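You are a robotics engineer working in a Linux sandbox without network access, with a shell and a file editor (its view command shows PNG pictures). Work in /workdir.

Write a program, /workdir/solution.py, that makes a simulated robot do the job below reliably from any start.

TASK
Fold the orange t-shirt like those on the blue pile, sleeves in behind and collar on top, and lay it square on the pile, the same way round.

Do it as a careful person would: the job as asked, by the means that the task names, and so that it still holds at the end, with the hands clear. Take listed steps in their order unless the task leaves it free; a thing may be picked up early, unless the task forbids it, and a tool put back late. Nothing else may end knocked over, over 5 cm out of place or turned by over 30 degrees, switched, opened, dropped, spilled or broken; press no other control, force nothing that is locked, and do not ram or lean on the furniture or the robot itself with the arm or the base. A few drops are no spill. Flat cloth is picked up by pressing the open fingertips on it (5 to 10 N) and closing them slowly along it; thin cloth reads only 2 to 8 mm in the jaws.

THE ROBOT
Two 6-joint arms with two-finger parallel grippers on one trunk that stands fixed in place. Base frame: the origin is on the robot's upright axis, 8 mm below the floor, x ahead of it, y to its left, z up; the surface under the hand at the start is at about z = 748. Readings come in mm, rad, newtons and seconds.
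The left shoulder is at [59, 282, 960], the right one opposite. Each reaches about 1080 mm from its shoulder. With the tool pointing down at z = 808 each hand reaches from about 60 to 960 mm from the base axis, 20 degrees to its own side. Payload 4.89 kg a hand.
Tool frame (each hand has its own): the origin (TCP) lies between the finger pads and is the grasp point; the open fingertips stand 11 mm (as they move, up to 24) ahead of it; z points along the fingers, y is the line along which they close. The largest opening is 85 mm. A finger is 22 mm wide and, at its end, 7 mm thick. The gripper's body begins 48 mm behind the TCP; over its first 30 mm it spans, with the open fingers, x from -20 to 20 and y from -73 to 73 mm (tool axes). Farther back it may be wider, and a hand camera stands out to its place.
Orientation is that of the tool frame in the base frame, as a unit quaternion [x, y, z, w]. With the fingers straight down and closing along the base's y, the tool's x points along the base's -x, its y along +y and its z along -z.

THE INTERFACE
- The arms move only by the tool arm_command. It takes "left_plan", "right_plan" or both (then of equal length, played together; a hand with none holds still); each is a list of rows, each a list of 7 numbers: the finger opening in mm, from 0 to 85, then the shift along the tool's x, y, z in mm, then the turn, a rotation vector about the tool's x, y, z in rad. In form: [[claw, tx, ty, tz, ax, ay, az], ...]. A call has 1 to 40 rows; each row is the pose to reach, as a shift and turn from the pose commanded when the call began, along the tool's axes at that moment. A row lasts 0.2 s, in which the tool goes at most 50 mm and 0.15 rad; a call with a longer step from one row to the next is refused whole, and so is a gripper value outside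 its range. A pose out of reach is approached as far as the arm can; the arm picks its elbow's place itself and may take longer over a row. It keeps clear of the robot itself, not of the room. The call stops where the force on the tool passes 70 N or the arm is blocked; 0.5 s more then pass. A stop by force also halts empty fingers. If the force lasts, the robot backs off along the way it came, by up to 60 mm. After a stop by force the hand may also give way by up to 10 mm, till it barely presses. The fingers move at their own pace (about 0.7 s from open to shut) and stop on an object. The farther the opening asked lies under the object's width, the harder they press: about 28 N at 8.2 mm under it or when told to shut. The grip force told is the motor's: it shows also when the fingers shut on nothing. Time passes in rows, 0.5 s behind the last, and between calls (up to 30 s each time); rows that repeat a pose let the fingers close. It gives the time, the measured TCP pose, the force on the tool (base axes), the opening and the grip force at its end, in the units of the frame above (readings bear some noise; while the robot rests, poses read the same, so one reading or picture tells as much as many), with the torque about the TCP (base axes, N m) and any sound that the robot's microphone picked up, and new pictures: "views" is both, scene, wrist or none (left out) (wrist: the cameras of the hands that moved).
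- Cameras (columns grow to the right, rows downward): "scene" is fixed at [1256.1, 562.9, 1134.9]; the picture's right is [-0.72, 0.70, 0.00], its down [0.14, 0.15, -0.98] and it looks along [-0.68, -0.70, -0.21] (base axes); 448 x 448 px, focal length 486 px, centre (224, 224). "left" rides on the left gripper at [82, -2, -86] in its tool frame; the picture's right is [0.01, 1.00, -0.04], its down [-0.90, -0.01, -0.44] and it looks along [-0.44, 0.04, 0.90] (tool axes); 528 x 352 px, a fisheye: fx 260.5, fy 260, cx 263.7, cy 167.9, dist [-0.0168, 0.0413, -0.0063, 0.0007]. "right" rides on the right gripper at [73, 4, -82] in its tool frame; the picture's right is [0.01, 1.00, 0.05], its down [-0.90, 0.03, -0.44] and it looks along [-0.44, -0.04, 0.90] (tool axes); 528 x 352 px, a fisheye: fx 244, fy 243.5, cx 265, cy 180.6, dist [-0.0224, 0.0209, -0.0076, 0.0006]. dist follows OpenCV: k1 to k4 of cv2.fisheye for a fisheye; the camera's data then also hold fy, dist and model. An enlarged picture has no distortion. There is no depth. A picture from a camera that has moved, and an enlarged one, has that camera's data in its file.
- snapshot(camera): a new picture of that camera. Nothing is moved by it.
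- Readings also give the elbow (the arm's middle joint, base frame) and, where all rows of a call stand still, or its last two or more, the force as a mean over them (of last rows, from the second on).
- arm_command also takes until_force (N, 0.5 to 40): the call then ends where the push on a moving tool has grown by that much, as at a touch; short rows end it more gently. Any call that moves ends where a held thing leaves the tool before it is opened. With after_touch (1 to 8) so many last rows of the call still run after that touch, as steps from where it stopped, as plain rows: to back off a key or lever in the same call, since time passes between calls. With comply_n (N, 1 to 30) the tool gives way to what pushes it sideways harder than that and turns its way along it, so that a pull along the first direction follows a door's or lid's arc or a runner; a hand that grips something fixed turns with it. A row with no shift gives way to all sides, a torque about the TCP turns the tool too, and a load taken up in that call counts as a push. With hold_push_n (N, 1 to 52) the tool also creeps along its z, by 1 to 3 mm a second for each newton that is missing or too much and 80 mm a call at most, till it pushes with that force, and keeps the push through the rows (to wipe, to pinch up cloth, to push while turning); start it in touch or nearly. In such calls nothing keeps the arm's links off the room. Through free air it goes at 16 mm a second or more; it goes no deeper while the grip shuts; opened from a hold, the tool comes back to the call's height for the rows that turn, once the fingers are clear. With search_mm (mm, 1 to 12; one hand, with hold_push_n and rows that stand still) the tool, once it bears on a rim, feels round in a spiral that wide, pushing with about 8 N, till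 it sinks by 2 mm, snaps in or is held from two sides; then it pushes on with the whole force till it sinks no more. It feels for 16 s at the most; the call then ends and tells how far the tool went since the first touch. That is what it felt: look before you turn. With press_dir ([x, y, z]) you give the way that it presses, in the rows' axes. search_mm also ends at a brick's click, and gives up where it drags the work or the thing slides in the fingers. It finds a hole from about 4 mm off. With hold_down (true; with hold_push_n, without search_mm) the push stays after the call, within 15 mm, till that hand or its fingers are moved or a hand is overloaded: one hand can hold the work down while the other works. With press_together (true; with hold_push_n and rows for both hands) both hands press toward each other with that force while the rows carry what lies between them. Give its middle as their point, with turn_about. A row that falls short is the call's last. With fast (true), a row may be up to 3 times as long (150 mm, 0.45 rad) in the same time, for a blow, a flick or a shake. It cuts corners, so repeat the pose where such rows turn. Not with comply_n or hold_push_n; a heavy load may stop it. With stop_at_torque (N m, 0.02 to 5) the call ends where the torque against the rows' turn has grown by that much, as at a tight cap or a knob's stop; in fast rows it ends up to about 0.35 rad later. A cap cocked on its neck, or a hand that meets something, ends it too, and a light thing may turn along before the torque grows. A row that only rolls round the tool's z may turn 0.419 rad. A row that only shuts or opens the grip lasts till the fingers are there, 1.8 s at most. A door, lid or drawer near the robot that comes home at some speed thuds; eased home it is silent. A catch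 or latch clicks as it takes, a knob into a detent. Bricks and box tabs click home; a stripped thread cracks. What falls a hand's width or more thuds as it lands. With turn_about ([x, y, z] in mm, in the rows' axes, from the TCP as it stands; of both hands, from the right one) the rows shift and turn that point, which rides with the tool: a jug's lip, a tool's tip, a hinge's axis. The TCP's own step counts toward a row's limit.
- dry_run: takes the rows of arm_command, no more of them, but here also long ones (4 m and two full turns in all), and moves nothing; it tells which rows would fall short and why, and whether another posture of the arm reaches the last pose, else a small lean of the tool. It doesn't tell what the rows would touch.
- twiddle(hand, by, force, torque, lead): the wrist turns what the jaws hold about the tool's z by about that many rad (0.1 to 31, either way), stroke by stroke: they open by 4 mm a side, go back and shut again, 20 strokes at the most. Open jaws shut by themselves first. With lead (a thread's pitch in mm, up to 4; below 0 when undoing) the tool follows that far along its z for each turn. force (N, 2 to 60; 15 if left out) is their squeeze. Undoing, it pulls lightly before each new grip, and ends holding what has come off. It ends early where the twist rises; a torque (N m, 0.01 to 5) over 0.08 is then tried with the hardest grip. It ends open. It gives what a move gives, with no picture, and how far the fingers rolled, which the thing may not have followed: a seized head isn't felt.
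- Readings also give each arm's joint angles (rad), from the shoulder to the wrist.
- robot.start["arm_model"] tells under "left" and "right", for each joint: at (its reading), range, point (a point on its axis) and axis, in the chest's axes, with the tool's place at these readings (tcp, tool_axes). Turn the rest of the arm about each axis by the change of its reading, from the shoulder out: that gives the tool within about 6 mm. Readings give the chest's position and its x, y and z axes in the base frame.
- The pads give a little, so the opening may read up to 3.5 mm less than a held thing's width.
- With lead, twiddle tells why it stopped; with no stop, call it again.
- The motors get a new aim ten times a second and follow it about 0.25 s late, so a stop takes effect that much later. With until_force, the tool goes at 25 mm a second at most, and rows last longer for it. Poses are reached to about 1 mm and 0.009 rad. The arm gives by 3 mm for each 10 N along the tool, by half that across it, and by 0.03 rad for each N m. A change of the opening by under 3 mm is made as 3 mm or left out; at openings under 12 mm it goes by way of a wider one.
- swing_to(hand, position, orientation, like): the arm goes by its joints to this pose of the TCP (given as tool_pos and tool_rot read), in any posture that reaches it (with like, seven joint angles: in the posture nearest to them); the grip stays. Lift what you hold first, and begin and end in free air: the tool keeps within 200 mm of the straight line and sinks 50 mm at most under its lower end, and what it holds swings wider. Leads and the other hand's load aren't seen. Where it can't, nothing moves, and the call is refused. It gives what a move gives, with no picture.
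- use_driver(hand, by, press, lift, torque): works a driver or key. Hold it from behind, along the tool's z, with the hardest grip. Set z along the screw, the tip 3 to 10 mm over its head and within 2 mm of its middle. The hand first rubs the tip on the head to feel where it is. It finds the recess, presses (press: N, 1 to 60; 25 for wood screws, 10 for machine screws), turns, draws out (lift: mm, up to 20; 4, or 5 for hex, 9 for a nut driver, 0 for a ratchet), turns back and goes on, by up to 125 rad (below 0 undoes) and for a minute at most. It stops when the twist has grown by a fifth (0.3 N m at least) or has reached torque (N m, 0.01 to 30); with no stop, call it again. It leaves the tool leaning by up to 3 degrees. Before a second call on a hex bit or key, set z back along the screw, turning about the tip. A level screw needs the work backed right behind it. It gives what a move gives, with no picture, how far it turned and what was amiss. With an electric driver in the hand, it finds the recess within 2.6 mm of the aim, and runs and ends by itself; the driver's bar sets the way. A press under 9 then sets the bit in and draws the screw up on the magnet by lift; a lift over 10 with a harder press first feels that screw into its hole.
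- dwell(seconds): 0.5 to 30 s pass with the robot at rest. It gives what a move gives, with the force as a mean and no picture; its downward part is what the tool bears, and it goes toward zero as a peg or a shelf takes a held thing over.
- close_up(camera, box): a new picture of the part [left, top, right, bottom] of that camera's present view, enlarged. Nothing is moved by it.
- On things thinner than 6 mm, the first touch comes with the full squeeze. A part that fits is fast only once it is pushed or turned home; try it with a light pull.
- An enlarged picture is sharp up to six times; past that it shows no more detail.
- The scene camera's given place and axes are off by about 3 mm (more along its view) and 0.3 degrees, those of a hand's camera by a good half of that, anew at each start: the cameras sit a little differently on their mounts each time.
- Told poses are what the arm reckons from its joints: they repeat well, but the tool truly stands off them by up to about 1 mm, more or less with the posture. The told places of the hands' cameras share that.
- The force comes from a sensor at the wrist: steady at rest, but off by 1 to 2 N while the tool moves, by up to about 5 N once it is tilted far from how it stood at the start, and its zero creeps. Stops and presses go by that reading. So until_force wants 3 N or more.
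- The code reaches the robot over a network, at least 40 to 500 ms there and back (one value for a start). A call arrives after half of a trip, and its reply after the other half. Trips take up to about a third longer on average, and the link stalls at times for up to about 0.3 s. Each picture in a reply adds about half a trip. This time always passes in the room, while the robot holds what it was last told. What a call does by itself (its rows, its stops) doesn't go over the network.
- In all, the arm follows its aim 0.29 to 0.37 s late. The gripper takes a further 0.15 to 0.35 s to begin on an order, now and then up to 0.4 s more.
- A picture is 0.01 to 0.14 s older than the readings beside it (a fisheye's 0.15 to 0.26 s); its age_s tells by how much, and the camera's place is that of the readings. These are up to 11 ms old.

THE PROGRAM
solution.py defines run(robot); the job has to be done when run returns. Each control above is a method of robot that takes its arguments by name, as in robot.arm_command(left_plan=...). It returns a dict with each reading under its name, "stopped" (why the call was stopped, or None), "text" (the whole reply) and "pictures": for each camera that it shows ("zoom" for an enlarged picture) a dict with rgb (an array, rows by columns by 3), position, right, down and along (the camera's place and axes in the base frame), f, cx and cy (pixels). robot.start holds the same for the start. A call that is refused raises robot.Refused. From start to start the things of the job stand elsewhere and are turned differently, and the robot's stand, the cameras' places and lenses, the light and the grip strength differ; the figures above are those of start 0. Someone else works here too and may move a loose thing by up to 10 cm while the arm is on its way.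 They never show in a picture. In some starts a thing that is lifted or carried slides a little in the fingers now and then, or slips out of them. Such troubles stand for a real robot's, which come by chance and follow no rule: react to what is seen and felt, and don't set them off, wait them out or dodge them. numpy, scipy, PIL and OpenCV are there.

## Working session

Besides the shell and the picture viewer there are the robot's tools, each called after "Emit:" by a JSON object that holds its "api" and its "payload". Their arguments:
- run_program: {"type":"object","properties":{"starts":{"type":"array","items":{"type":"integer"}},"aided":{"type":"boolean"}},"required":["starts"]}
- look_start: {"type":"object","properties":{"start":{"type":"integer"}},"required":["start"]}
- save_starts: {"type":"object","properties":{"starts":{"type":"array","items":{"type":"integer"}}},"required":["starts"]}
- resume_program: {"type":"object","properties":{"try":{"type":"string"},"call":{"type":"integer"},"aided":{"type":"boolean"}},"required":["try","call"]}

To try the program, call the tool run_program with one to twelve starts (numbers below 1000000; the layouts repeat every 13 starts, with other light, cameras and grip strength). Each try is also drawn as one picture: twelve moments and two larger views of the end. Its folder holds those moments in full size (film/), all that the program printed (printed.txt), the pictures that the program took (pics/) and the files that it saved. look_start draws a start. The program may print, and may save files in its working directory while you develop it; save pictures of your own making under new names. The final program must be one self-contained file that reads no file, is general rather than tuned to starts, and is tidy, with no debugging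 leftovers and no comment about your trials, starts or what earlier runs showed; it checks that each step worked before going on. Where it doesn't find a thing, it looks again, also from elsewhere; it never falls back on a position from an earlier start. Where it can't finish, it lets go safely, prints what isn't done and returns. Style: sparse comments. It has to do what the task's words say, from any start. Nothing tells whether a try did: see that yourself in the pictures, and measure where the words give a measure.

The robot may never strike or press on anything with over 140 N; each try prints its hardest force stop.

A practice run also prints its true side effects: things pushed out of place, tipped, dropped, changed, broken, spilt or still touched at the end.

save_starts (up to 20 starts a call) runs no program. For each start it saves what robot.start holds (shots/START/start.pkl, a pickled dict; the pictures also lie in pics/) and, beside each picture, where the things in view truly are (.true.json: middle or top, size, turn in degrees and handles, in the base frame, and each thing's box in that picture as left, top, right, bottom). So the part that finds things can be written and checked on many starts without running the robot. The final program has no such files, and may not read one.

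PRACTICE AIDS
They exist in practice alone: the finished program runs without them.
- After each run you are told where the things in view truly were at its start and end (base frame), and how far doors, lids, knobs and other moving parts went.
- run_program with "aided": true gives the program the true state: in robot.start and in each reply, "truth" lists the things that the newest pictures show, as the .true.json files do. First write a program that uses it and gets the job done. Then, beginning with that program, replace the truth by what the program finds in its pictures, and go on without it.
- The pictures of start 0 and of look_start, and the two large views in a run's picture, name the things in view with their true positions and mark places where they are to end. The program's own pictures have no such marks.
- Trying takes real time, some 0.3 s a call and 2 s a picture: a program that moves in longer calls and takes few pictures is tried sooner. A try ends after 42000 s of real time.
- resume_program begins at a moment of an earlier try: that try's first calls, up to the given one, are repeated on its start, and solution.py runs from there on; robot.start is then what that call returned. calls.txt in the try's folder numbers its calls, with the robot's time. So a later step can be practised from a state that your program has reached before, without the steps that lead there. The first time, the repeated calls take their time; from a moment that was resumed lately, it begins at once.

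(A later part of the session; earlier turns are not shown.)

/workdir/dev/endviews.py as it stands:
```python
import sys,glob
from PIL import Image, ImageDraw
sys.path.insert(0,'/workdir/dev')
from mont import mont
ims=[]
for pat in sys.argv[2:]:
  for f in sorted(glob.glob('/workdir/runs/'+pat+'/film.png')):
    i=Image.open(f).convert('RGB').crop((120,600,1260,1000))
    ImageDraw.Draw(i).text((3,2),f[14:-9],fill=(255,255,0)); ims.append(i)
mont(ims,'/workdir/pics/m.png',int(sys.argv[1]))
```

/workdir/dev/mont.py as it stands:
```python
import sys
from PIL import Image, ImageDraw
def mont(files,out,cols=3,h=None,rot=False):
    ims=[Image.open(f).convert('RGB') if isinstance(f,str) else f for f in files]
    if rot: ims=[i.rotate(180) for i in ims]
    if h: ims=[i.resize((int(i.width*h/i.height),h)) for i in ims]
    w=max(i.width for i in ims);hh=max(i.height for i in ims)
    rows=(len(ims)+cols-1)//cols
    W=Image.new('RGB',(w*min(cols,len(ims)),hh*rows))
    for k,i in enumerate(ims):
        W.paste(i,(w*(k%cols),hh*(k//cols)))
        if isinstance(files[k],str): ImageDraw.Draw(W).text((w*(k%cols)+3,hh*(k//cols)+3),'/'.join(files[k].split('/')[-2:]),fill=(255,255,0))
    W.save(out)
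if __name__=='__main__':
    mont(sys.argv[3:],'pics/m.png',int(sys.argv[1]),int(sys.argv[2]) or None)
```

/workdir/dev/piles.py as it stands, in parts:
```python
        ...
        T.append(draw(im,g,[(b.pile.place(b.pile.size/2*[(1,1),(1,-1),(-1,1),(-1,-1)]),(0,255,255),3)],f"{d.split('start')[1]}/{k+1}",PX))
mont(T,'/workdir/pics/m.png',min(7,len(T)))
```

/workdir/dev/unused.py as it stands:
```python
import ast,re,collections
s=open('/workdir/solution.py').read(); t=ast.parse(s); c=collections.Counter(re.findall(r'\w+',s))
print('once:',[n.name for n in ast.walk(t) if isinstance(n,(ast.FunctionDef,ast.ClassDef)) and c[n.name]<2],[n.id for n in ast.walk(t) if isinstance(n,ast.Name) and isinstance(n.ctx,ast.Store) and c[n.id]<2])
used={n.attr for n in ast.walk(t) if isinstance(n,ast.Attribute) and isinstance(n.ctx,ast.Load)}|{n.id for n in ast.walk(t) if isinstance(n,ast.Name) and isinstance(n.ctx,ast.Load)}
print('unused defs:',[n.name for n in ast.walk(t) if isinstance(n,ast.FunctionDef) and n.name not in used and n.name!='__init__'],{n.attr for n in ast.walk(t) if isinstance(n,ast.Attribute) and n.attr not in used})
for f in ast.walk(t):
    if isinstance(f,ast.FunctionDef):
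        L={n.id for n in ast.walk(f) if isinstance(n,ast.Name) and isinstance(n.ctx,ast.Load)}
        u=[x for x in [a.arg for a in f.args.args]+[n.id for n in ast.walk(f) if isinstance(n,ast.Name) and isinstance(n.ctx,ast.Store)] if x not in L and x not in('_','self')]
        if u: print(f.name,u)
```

View /workdir/pics/m_big061.png

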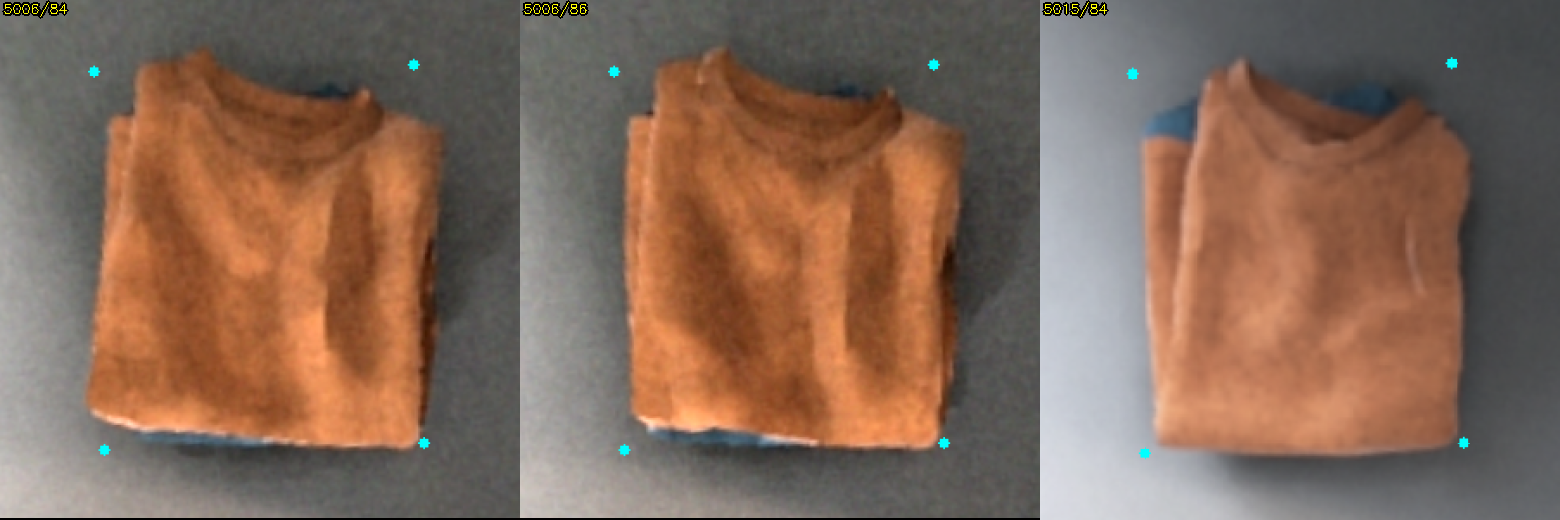

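View /workdir/pics/m_looks5006.png

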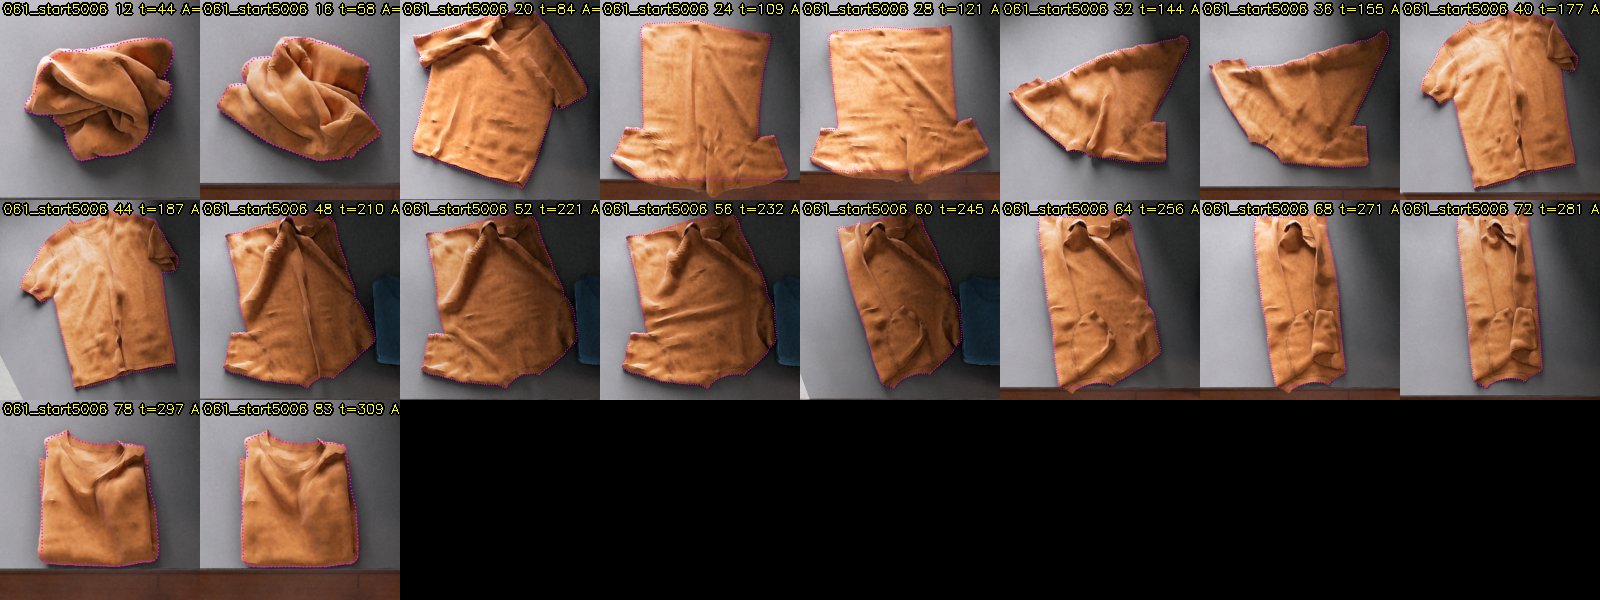

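View /workdir/pics/m_looks5015.png

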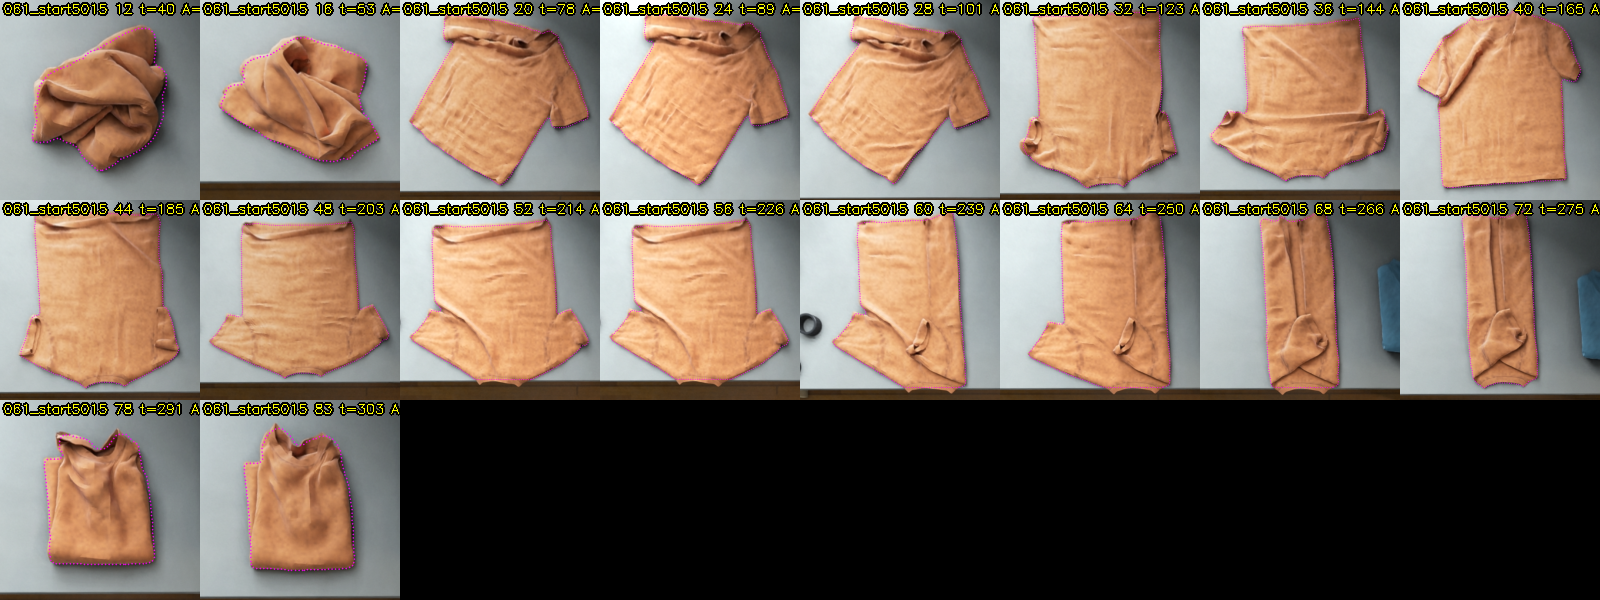

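```bash
cd /workdir && cmp solution.py final_061.py.txt && sed -e 's/min(7,len(T))/4/' -e 's/^for d in \(.*\):$/for d in \1:\n    n0=len(T)/' dev/piles.py | sed -e 's/^mont(T/    T[n0:]=T[-1:]\nmont(T/' > dev/piles_last.py && python3 dev/piles_last.py '061_start5005,061_start5007,061_start5008,061_start5009,061_start5010,061_start5011,061_start5012,061_start5014,061_start5016,061_start5017' 400 && cp pics/m.png pics/m_ten061.png; python3 dev/endviews.py 2 061_start5005 061_start5007 061_start5008 061_start5009 061_start5010 061_start5011 061_start5012 061_start5014 061_start5016 && cp pics/m.png pics/m_end061b.png
```

```text
5005 52 pile [219, 184] size [226, 185] far/left [6, 1] near/right [4, 2] turn -2 {}
5007 48 pile [216, 182] size [224, 192] far/left [7, 8] near/right [1, 3] turn -1 {}
5008 53 pile [219, 185] size [229, 198] far/left [1, 3] near/right [9, 10] turn 1 {}
5009 53 pile [219, 184] size [229, 191] far/left [6, 5] near/right [5, 14] turn -6 {}
5009 55 pile [219, 184] size [229, 188] far/left [7, 6] near/right [4, 7] turn -5 {}
5010 44 pile [219, 184] size [226, 189] far/left [9, 2] near/right [0, 8] turn -3 {}
5011 44 pile [219, 185] size [219, 193] far/left [8, 6] near/right [-3, 8] turn -4 {}
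5012 48 pile [219, 186] size [235, 191] far/left [6, -3] near/right [11, 9] turn 3 {}
5014 57 pile [220, 182] size [235, 193] far/left [8, 9] near/right [9, 3] turn 1 {}
5016 44 pile [218, 184] size [230, 186] far/left [12, -4] near/right [-1, 7] turn -1 {}
5016 46 pile [218, 184] size [229, 180] far/left [13, -4] near/right [-2, -1] turn 0 {}
5017 52 pile [218, 184] size [228, 183] far/left [10, 4] near/right [5, 9] turn -5 {}
5017 54 pile [218, 184] size [228, 180] far/left [8, -7] near/right [5, 9] turn -4 {}
```

View /workdir/pics/m_ten061.png

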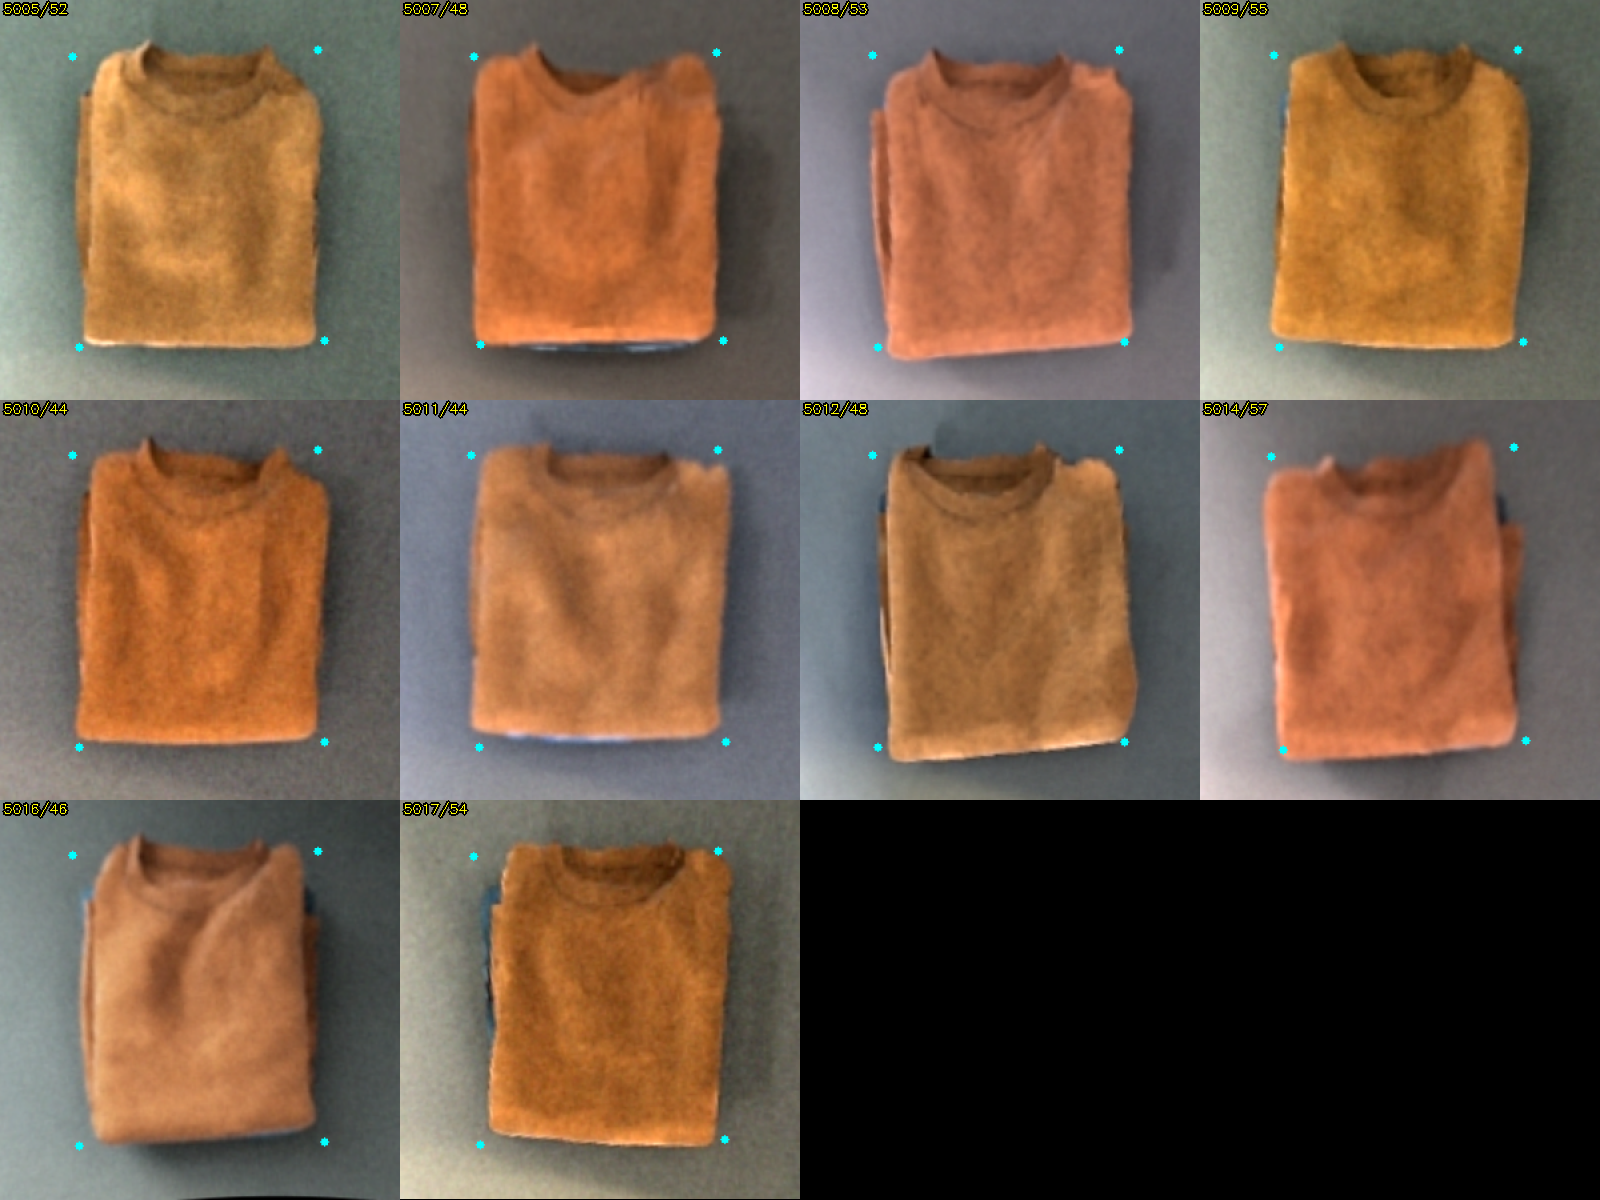

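View /workdir/pics/m_end061b.png

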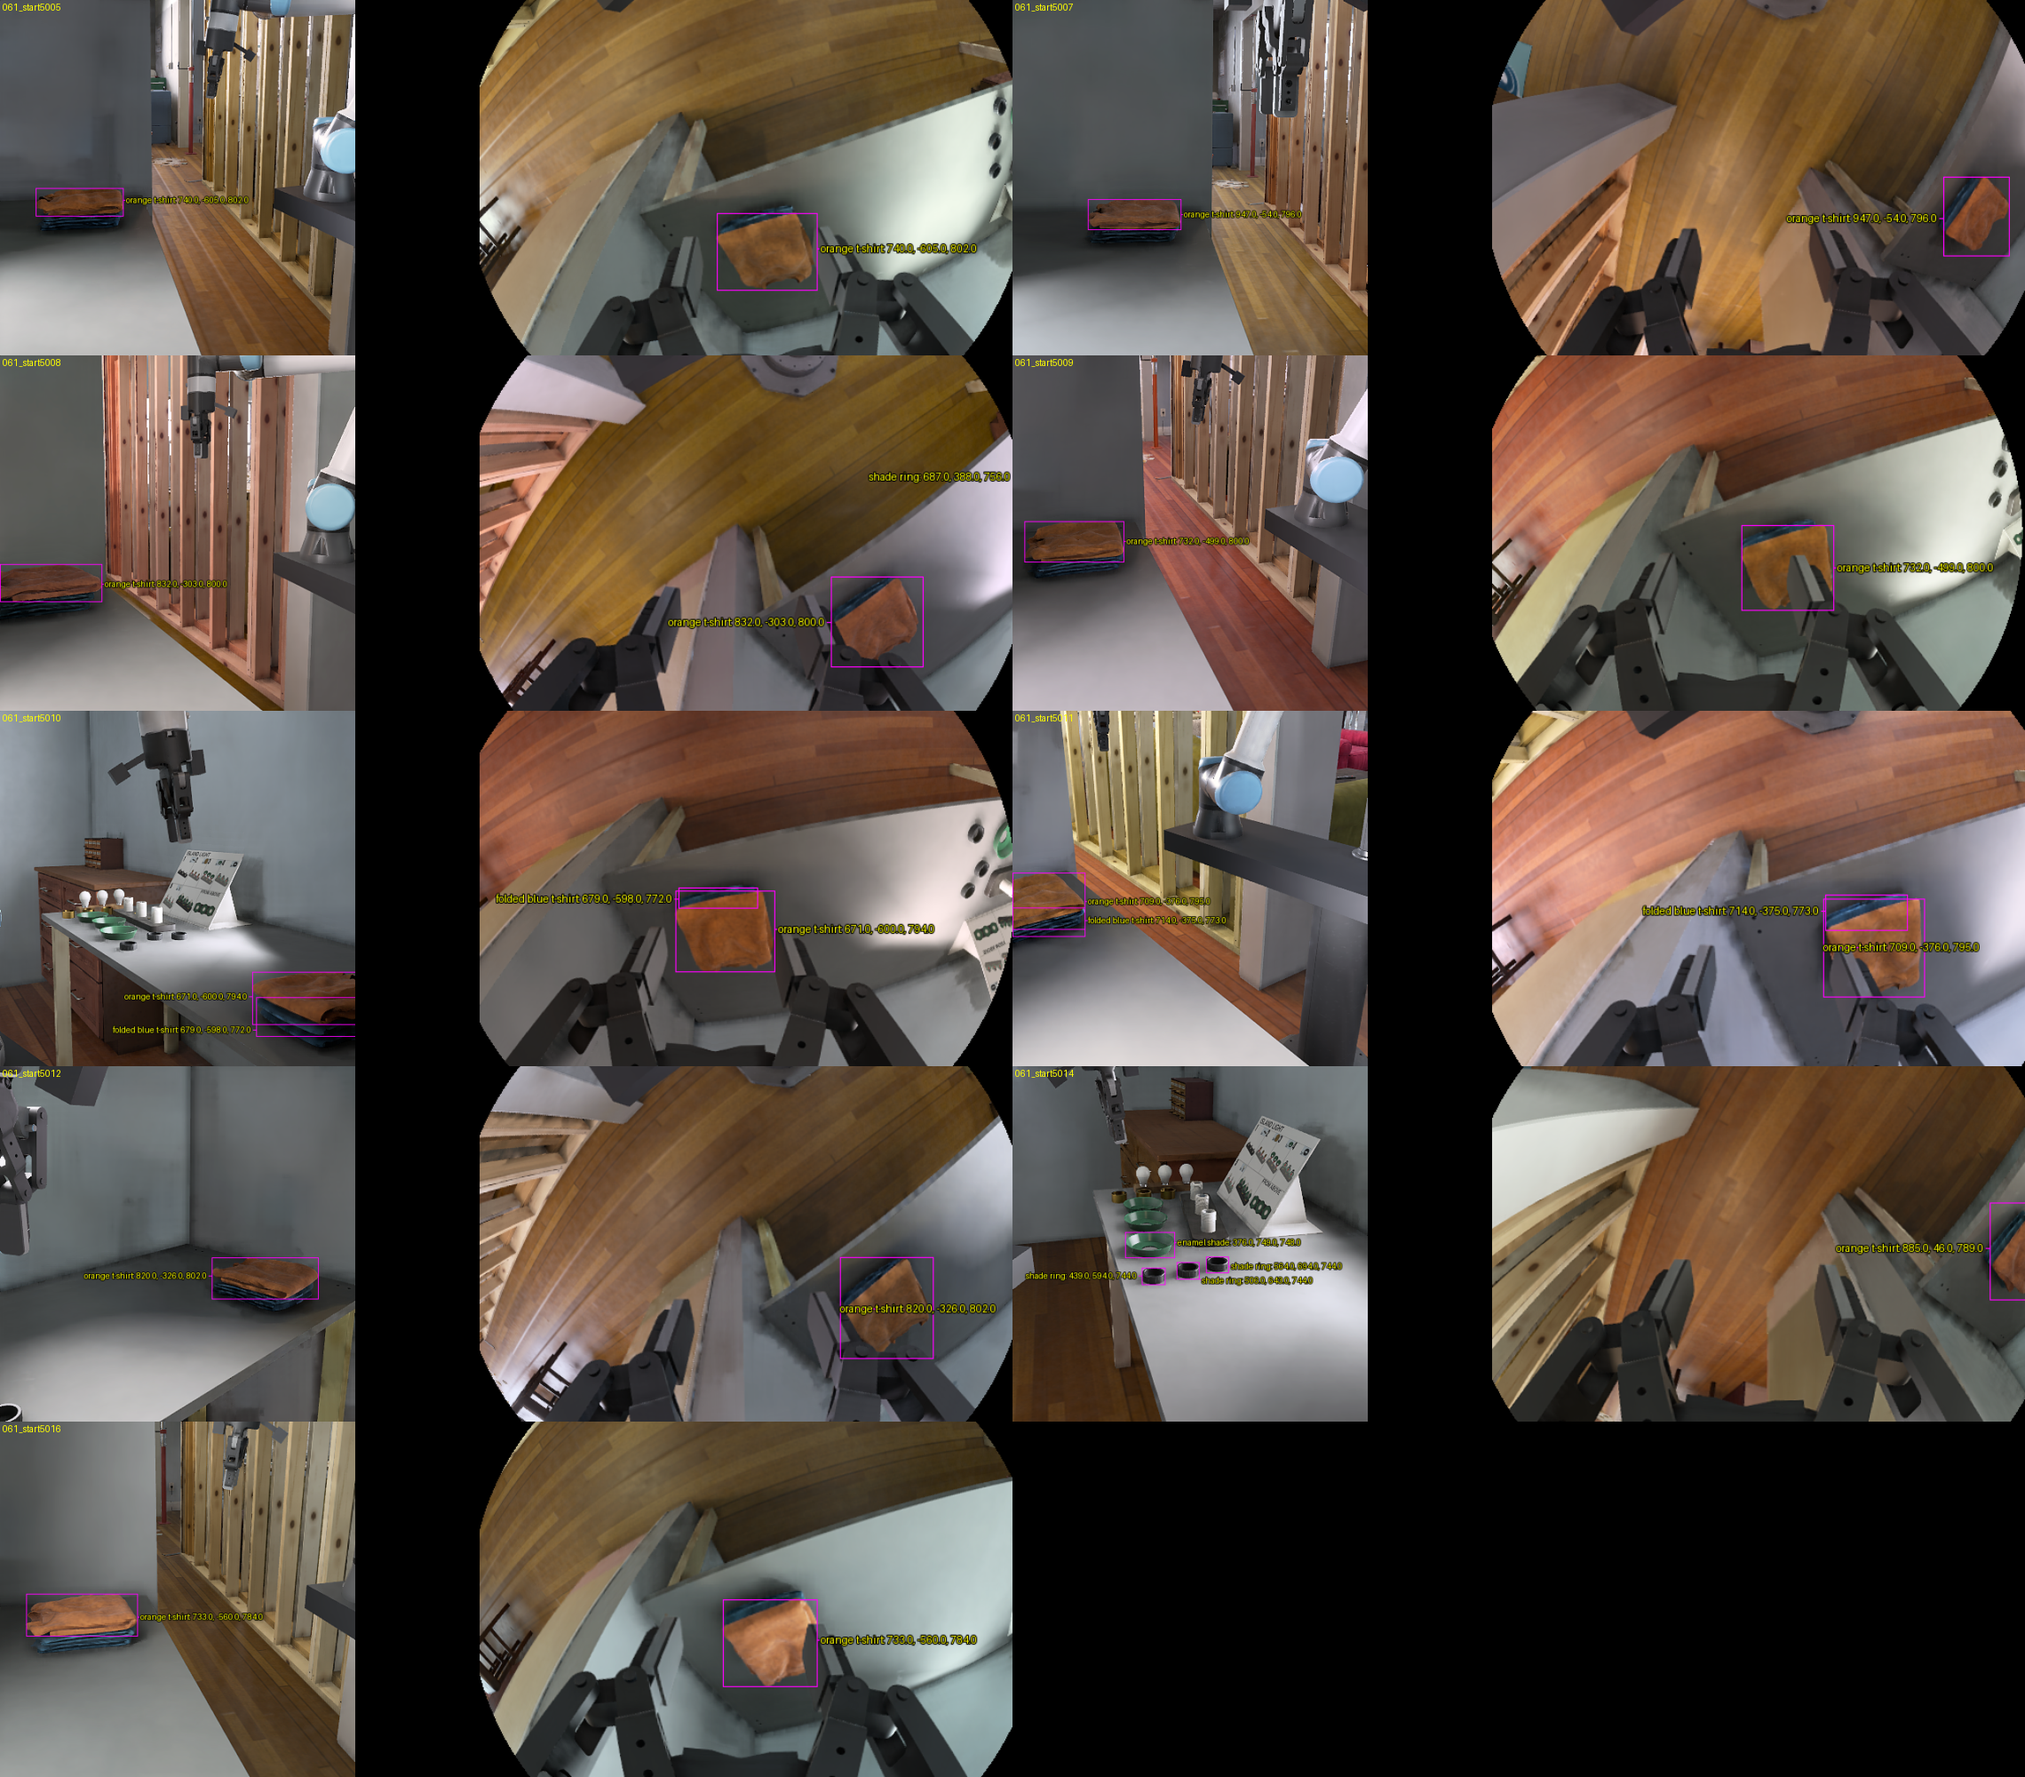

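```bash
cd /workdir && cmp solution.py final_061.py.txt && python3 -c "import ast;ast.parse(open('solution.py').read())" && python3 dev/unused.py; grep -nE "open\(|pickle|imwrite|\.save|truth|np\.load|^import|^from" solution.py; echo; grep -n "print(" solution.py; echo; grep -n "#" solution.py | head -40; echo; head -c 1200 runs/061_start5006/calls.txt; echo; for d in runs/061_*; do echo $d $(wc -l < $d/calls.txt) $(grep -ciE "slip|left the|leaves|lost|thud|blocked|refused" $d/calls.txt); done; cat runs/061_*/calls.txt | grep -iE "slip|left the|leaves|lost|thud|blocked|refused" | cut -c1-220 | head -30
```

```text
once: [] []
unused defs: ['run'] set()
2:import contextlib
3:import itertools
4:from collections import namedtuple
6:import cv2
7:import numpy as np
8:from scipy import ndimage
9:from scipy.spatial import ConvexHull, cKDTree
10:from scipy.spatial.transform import Rotation as Rot

1694:        print("The fold is not neat enough; opening the shirt again.")
1717:            print(f"Setback: {trouble}")
1723:        print(f"Not done: the shirt does not lie folded on the pile; gave up at the step '{job.step.__name__}'.")
1725:        print(f"Not quite done: the folded shirt lies on the pile, but {' and '.join(job.flaws)}.")
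1727:        print("Done: the folded shirt lies square on the pile.")

69:# ---------------------------------------------------------------- arms
73:# Balls round the fingers (3), camera, gripper (2), wrist (5), forearm (3), elbow (2), upper arm.
75:BERTHS = np.r_[40, 44, 44, 30, RADII[4:]].astype(np.float32)  # toward the other arm, with room for open fingers
275:            # A row is cut short where one arm steps into the room that the other is just leaving.
338:# ---------------------------------------------------------------- seeing
528:# ---------------------------------------------------------------- the shirt
530:# Half the outline of a flat t-shirt: (toward the collar, to the side) from between the collar's tips.
890:        self.robot.dwell(seconds=2.5)  # lets the exposure follow
939:        even = abs(slanted[2:] - slanted[:-2]).max() < 13  # an edge that sags as a whole has no step in it
956:# ---------------------------------------------------------------- handling cloth
959:CLIMB = ((320, 40), (200, 95), (120, 115), (70, 112), (30, 78), (8, 38), (0, 16))  # (way to go, height over the pile)
960:LEVEL = np.zeros(2)  # the dip of a hand that bears on both fingertips
961:HANGING = (-4.0, 8.0)  # how the length and width of a folded shirt change as it hangs from its side
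962:SAG = 0.12  # by this angle a folded shirt that hangs from its side sags toward its collar
1076:        # A second pinch, one with fingers that point outward, or one that doubles the cloth takes it farther in.
1384:# ---------------------------------------------------------------- the job
1386:STATIONS = np.array([-360.0, -285.0, -210.0, -140.0, -90.0])  # places along the shirt, from its collar
1548:            gather = 5 * side * self.pile_side(frame)  # carrying narrows the side toward the pile
1581:        # The upper sleeve dangles. Unless the shirt will be carried by its side, it is laid well inward, which shifts the hem.
1677:        guide = packet if self.tucks else pile  # a tuck may shift the pile

1 1.3 s arm_command
2 4.8 s arm_command
3 5.2 s snapshot
4 6.0 s snapshot
5 9.8 s arm_command
6 10.2 s snapshot
7 10.9 s snapshot
8 16.3 s arm_command
9 21.6 s arm_command
10 23.5 s arm_command
11 28.7 s arm_command
12 33.9 s arm_command
13 35.9 s arm_command
14 40.0 s arm_command
15 40.6 s snapshot
16 41.3 s snapshot
17 46.0 s arm_command
18 48.5 s dwell
19 49.0 s snapshot
20 52.3 s arm_command
21 59.3 s arm_command
22 61.4 s arm_command
23 63.7 s arm_command
24 66.3 s dwell
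25 66.9 s snapshot
26 71.6 s arm_command
27 72.1 s snapshot
28 72.8 s snapshot
29 77.2 s dwell
30 77.6 s close_up
31 78.4 s close_up
32 84.5 s arm_command
33 89.8 s arm_command
34 96.2 s arm_command
35 101.6 s arm_command
36 102.1 s snapshot
37 102.8 s snapshot
38 107.0 s dwell
39 107.4 s close_up
40 108.2 s close_up
41 116.4 s arm_command
42 118.9 s arm_command
43 123.2 s arm_command
44 127.4 s arm_command
45 128.7 s arm_command
46 135.9 s arm_command
47 137.5 s arm_command
48 139.5 s arm_command
49 143.4 s arm_command
50 146.5 s arm_command
51 147.8 s arm_command
52 149.4 s arm_command
53 151.4 s arm_command
54 155.6 s arm_command
55 159.8 s arm_command
56 160.3 s snapshot
57 161.1 s snapshot
58 165.2 s dwel
runs/061_start5005 167 0
runs/061_start5006 287 0
runs/061_start5007 159 0
runs/061_start5008 169 0
runs/061_start5009 178 0
runs/061_start5010 147 0
runs/061_start5011 139 0
runs/061_start5012 157 0
runs/061_start5014 185 0
runs/061_start5015 276 0
runs/061_start5016 156 0
runs/061_start5017 178 0
```

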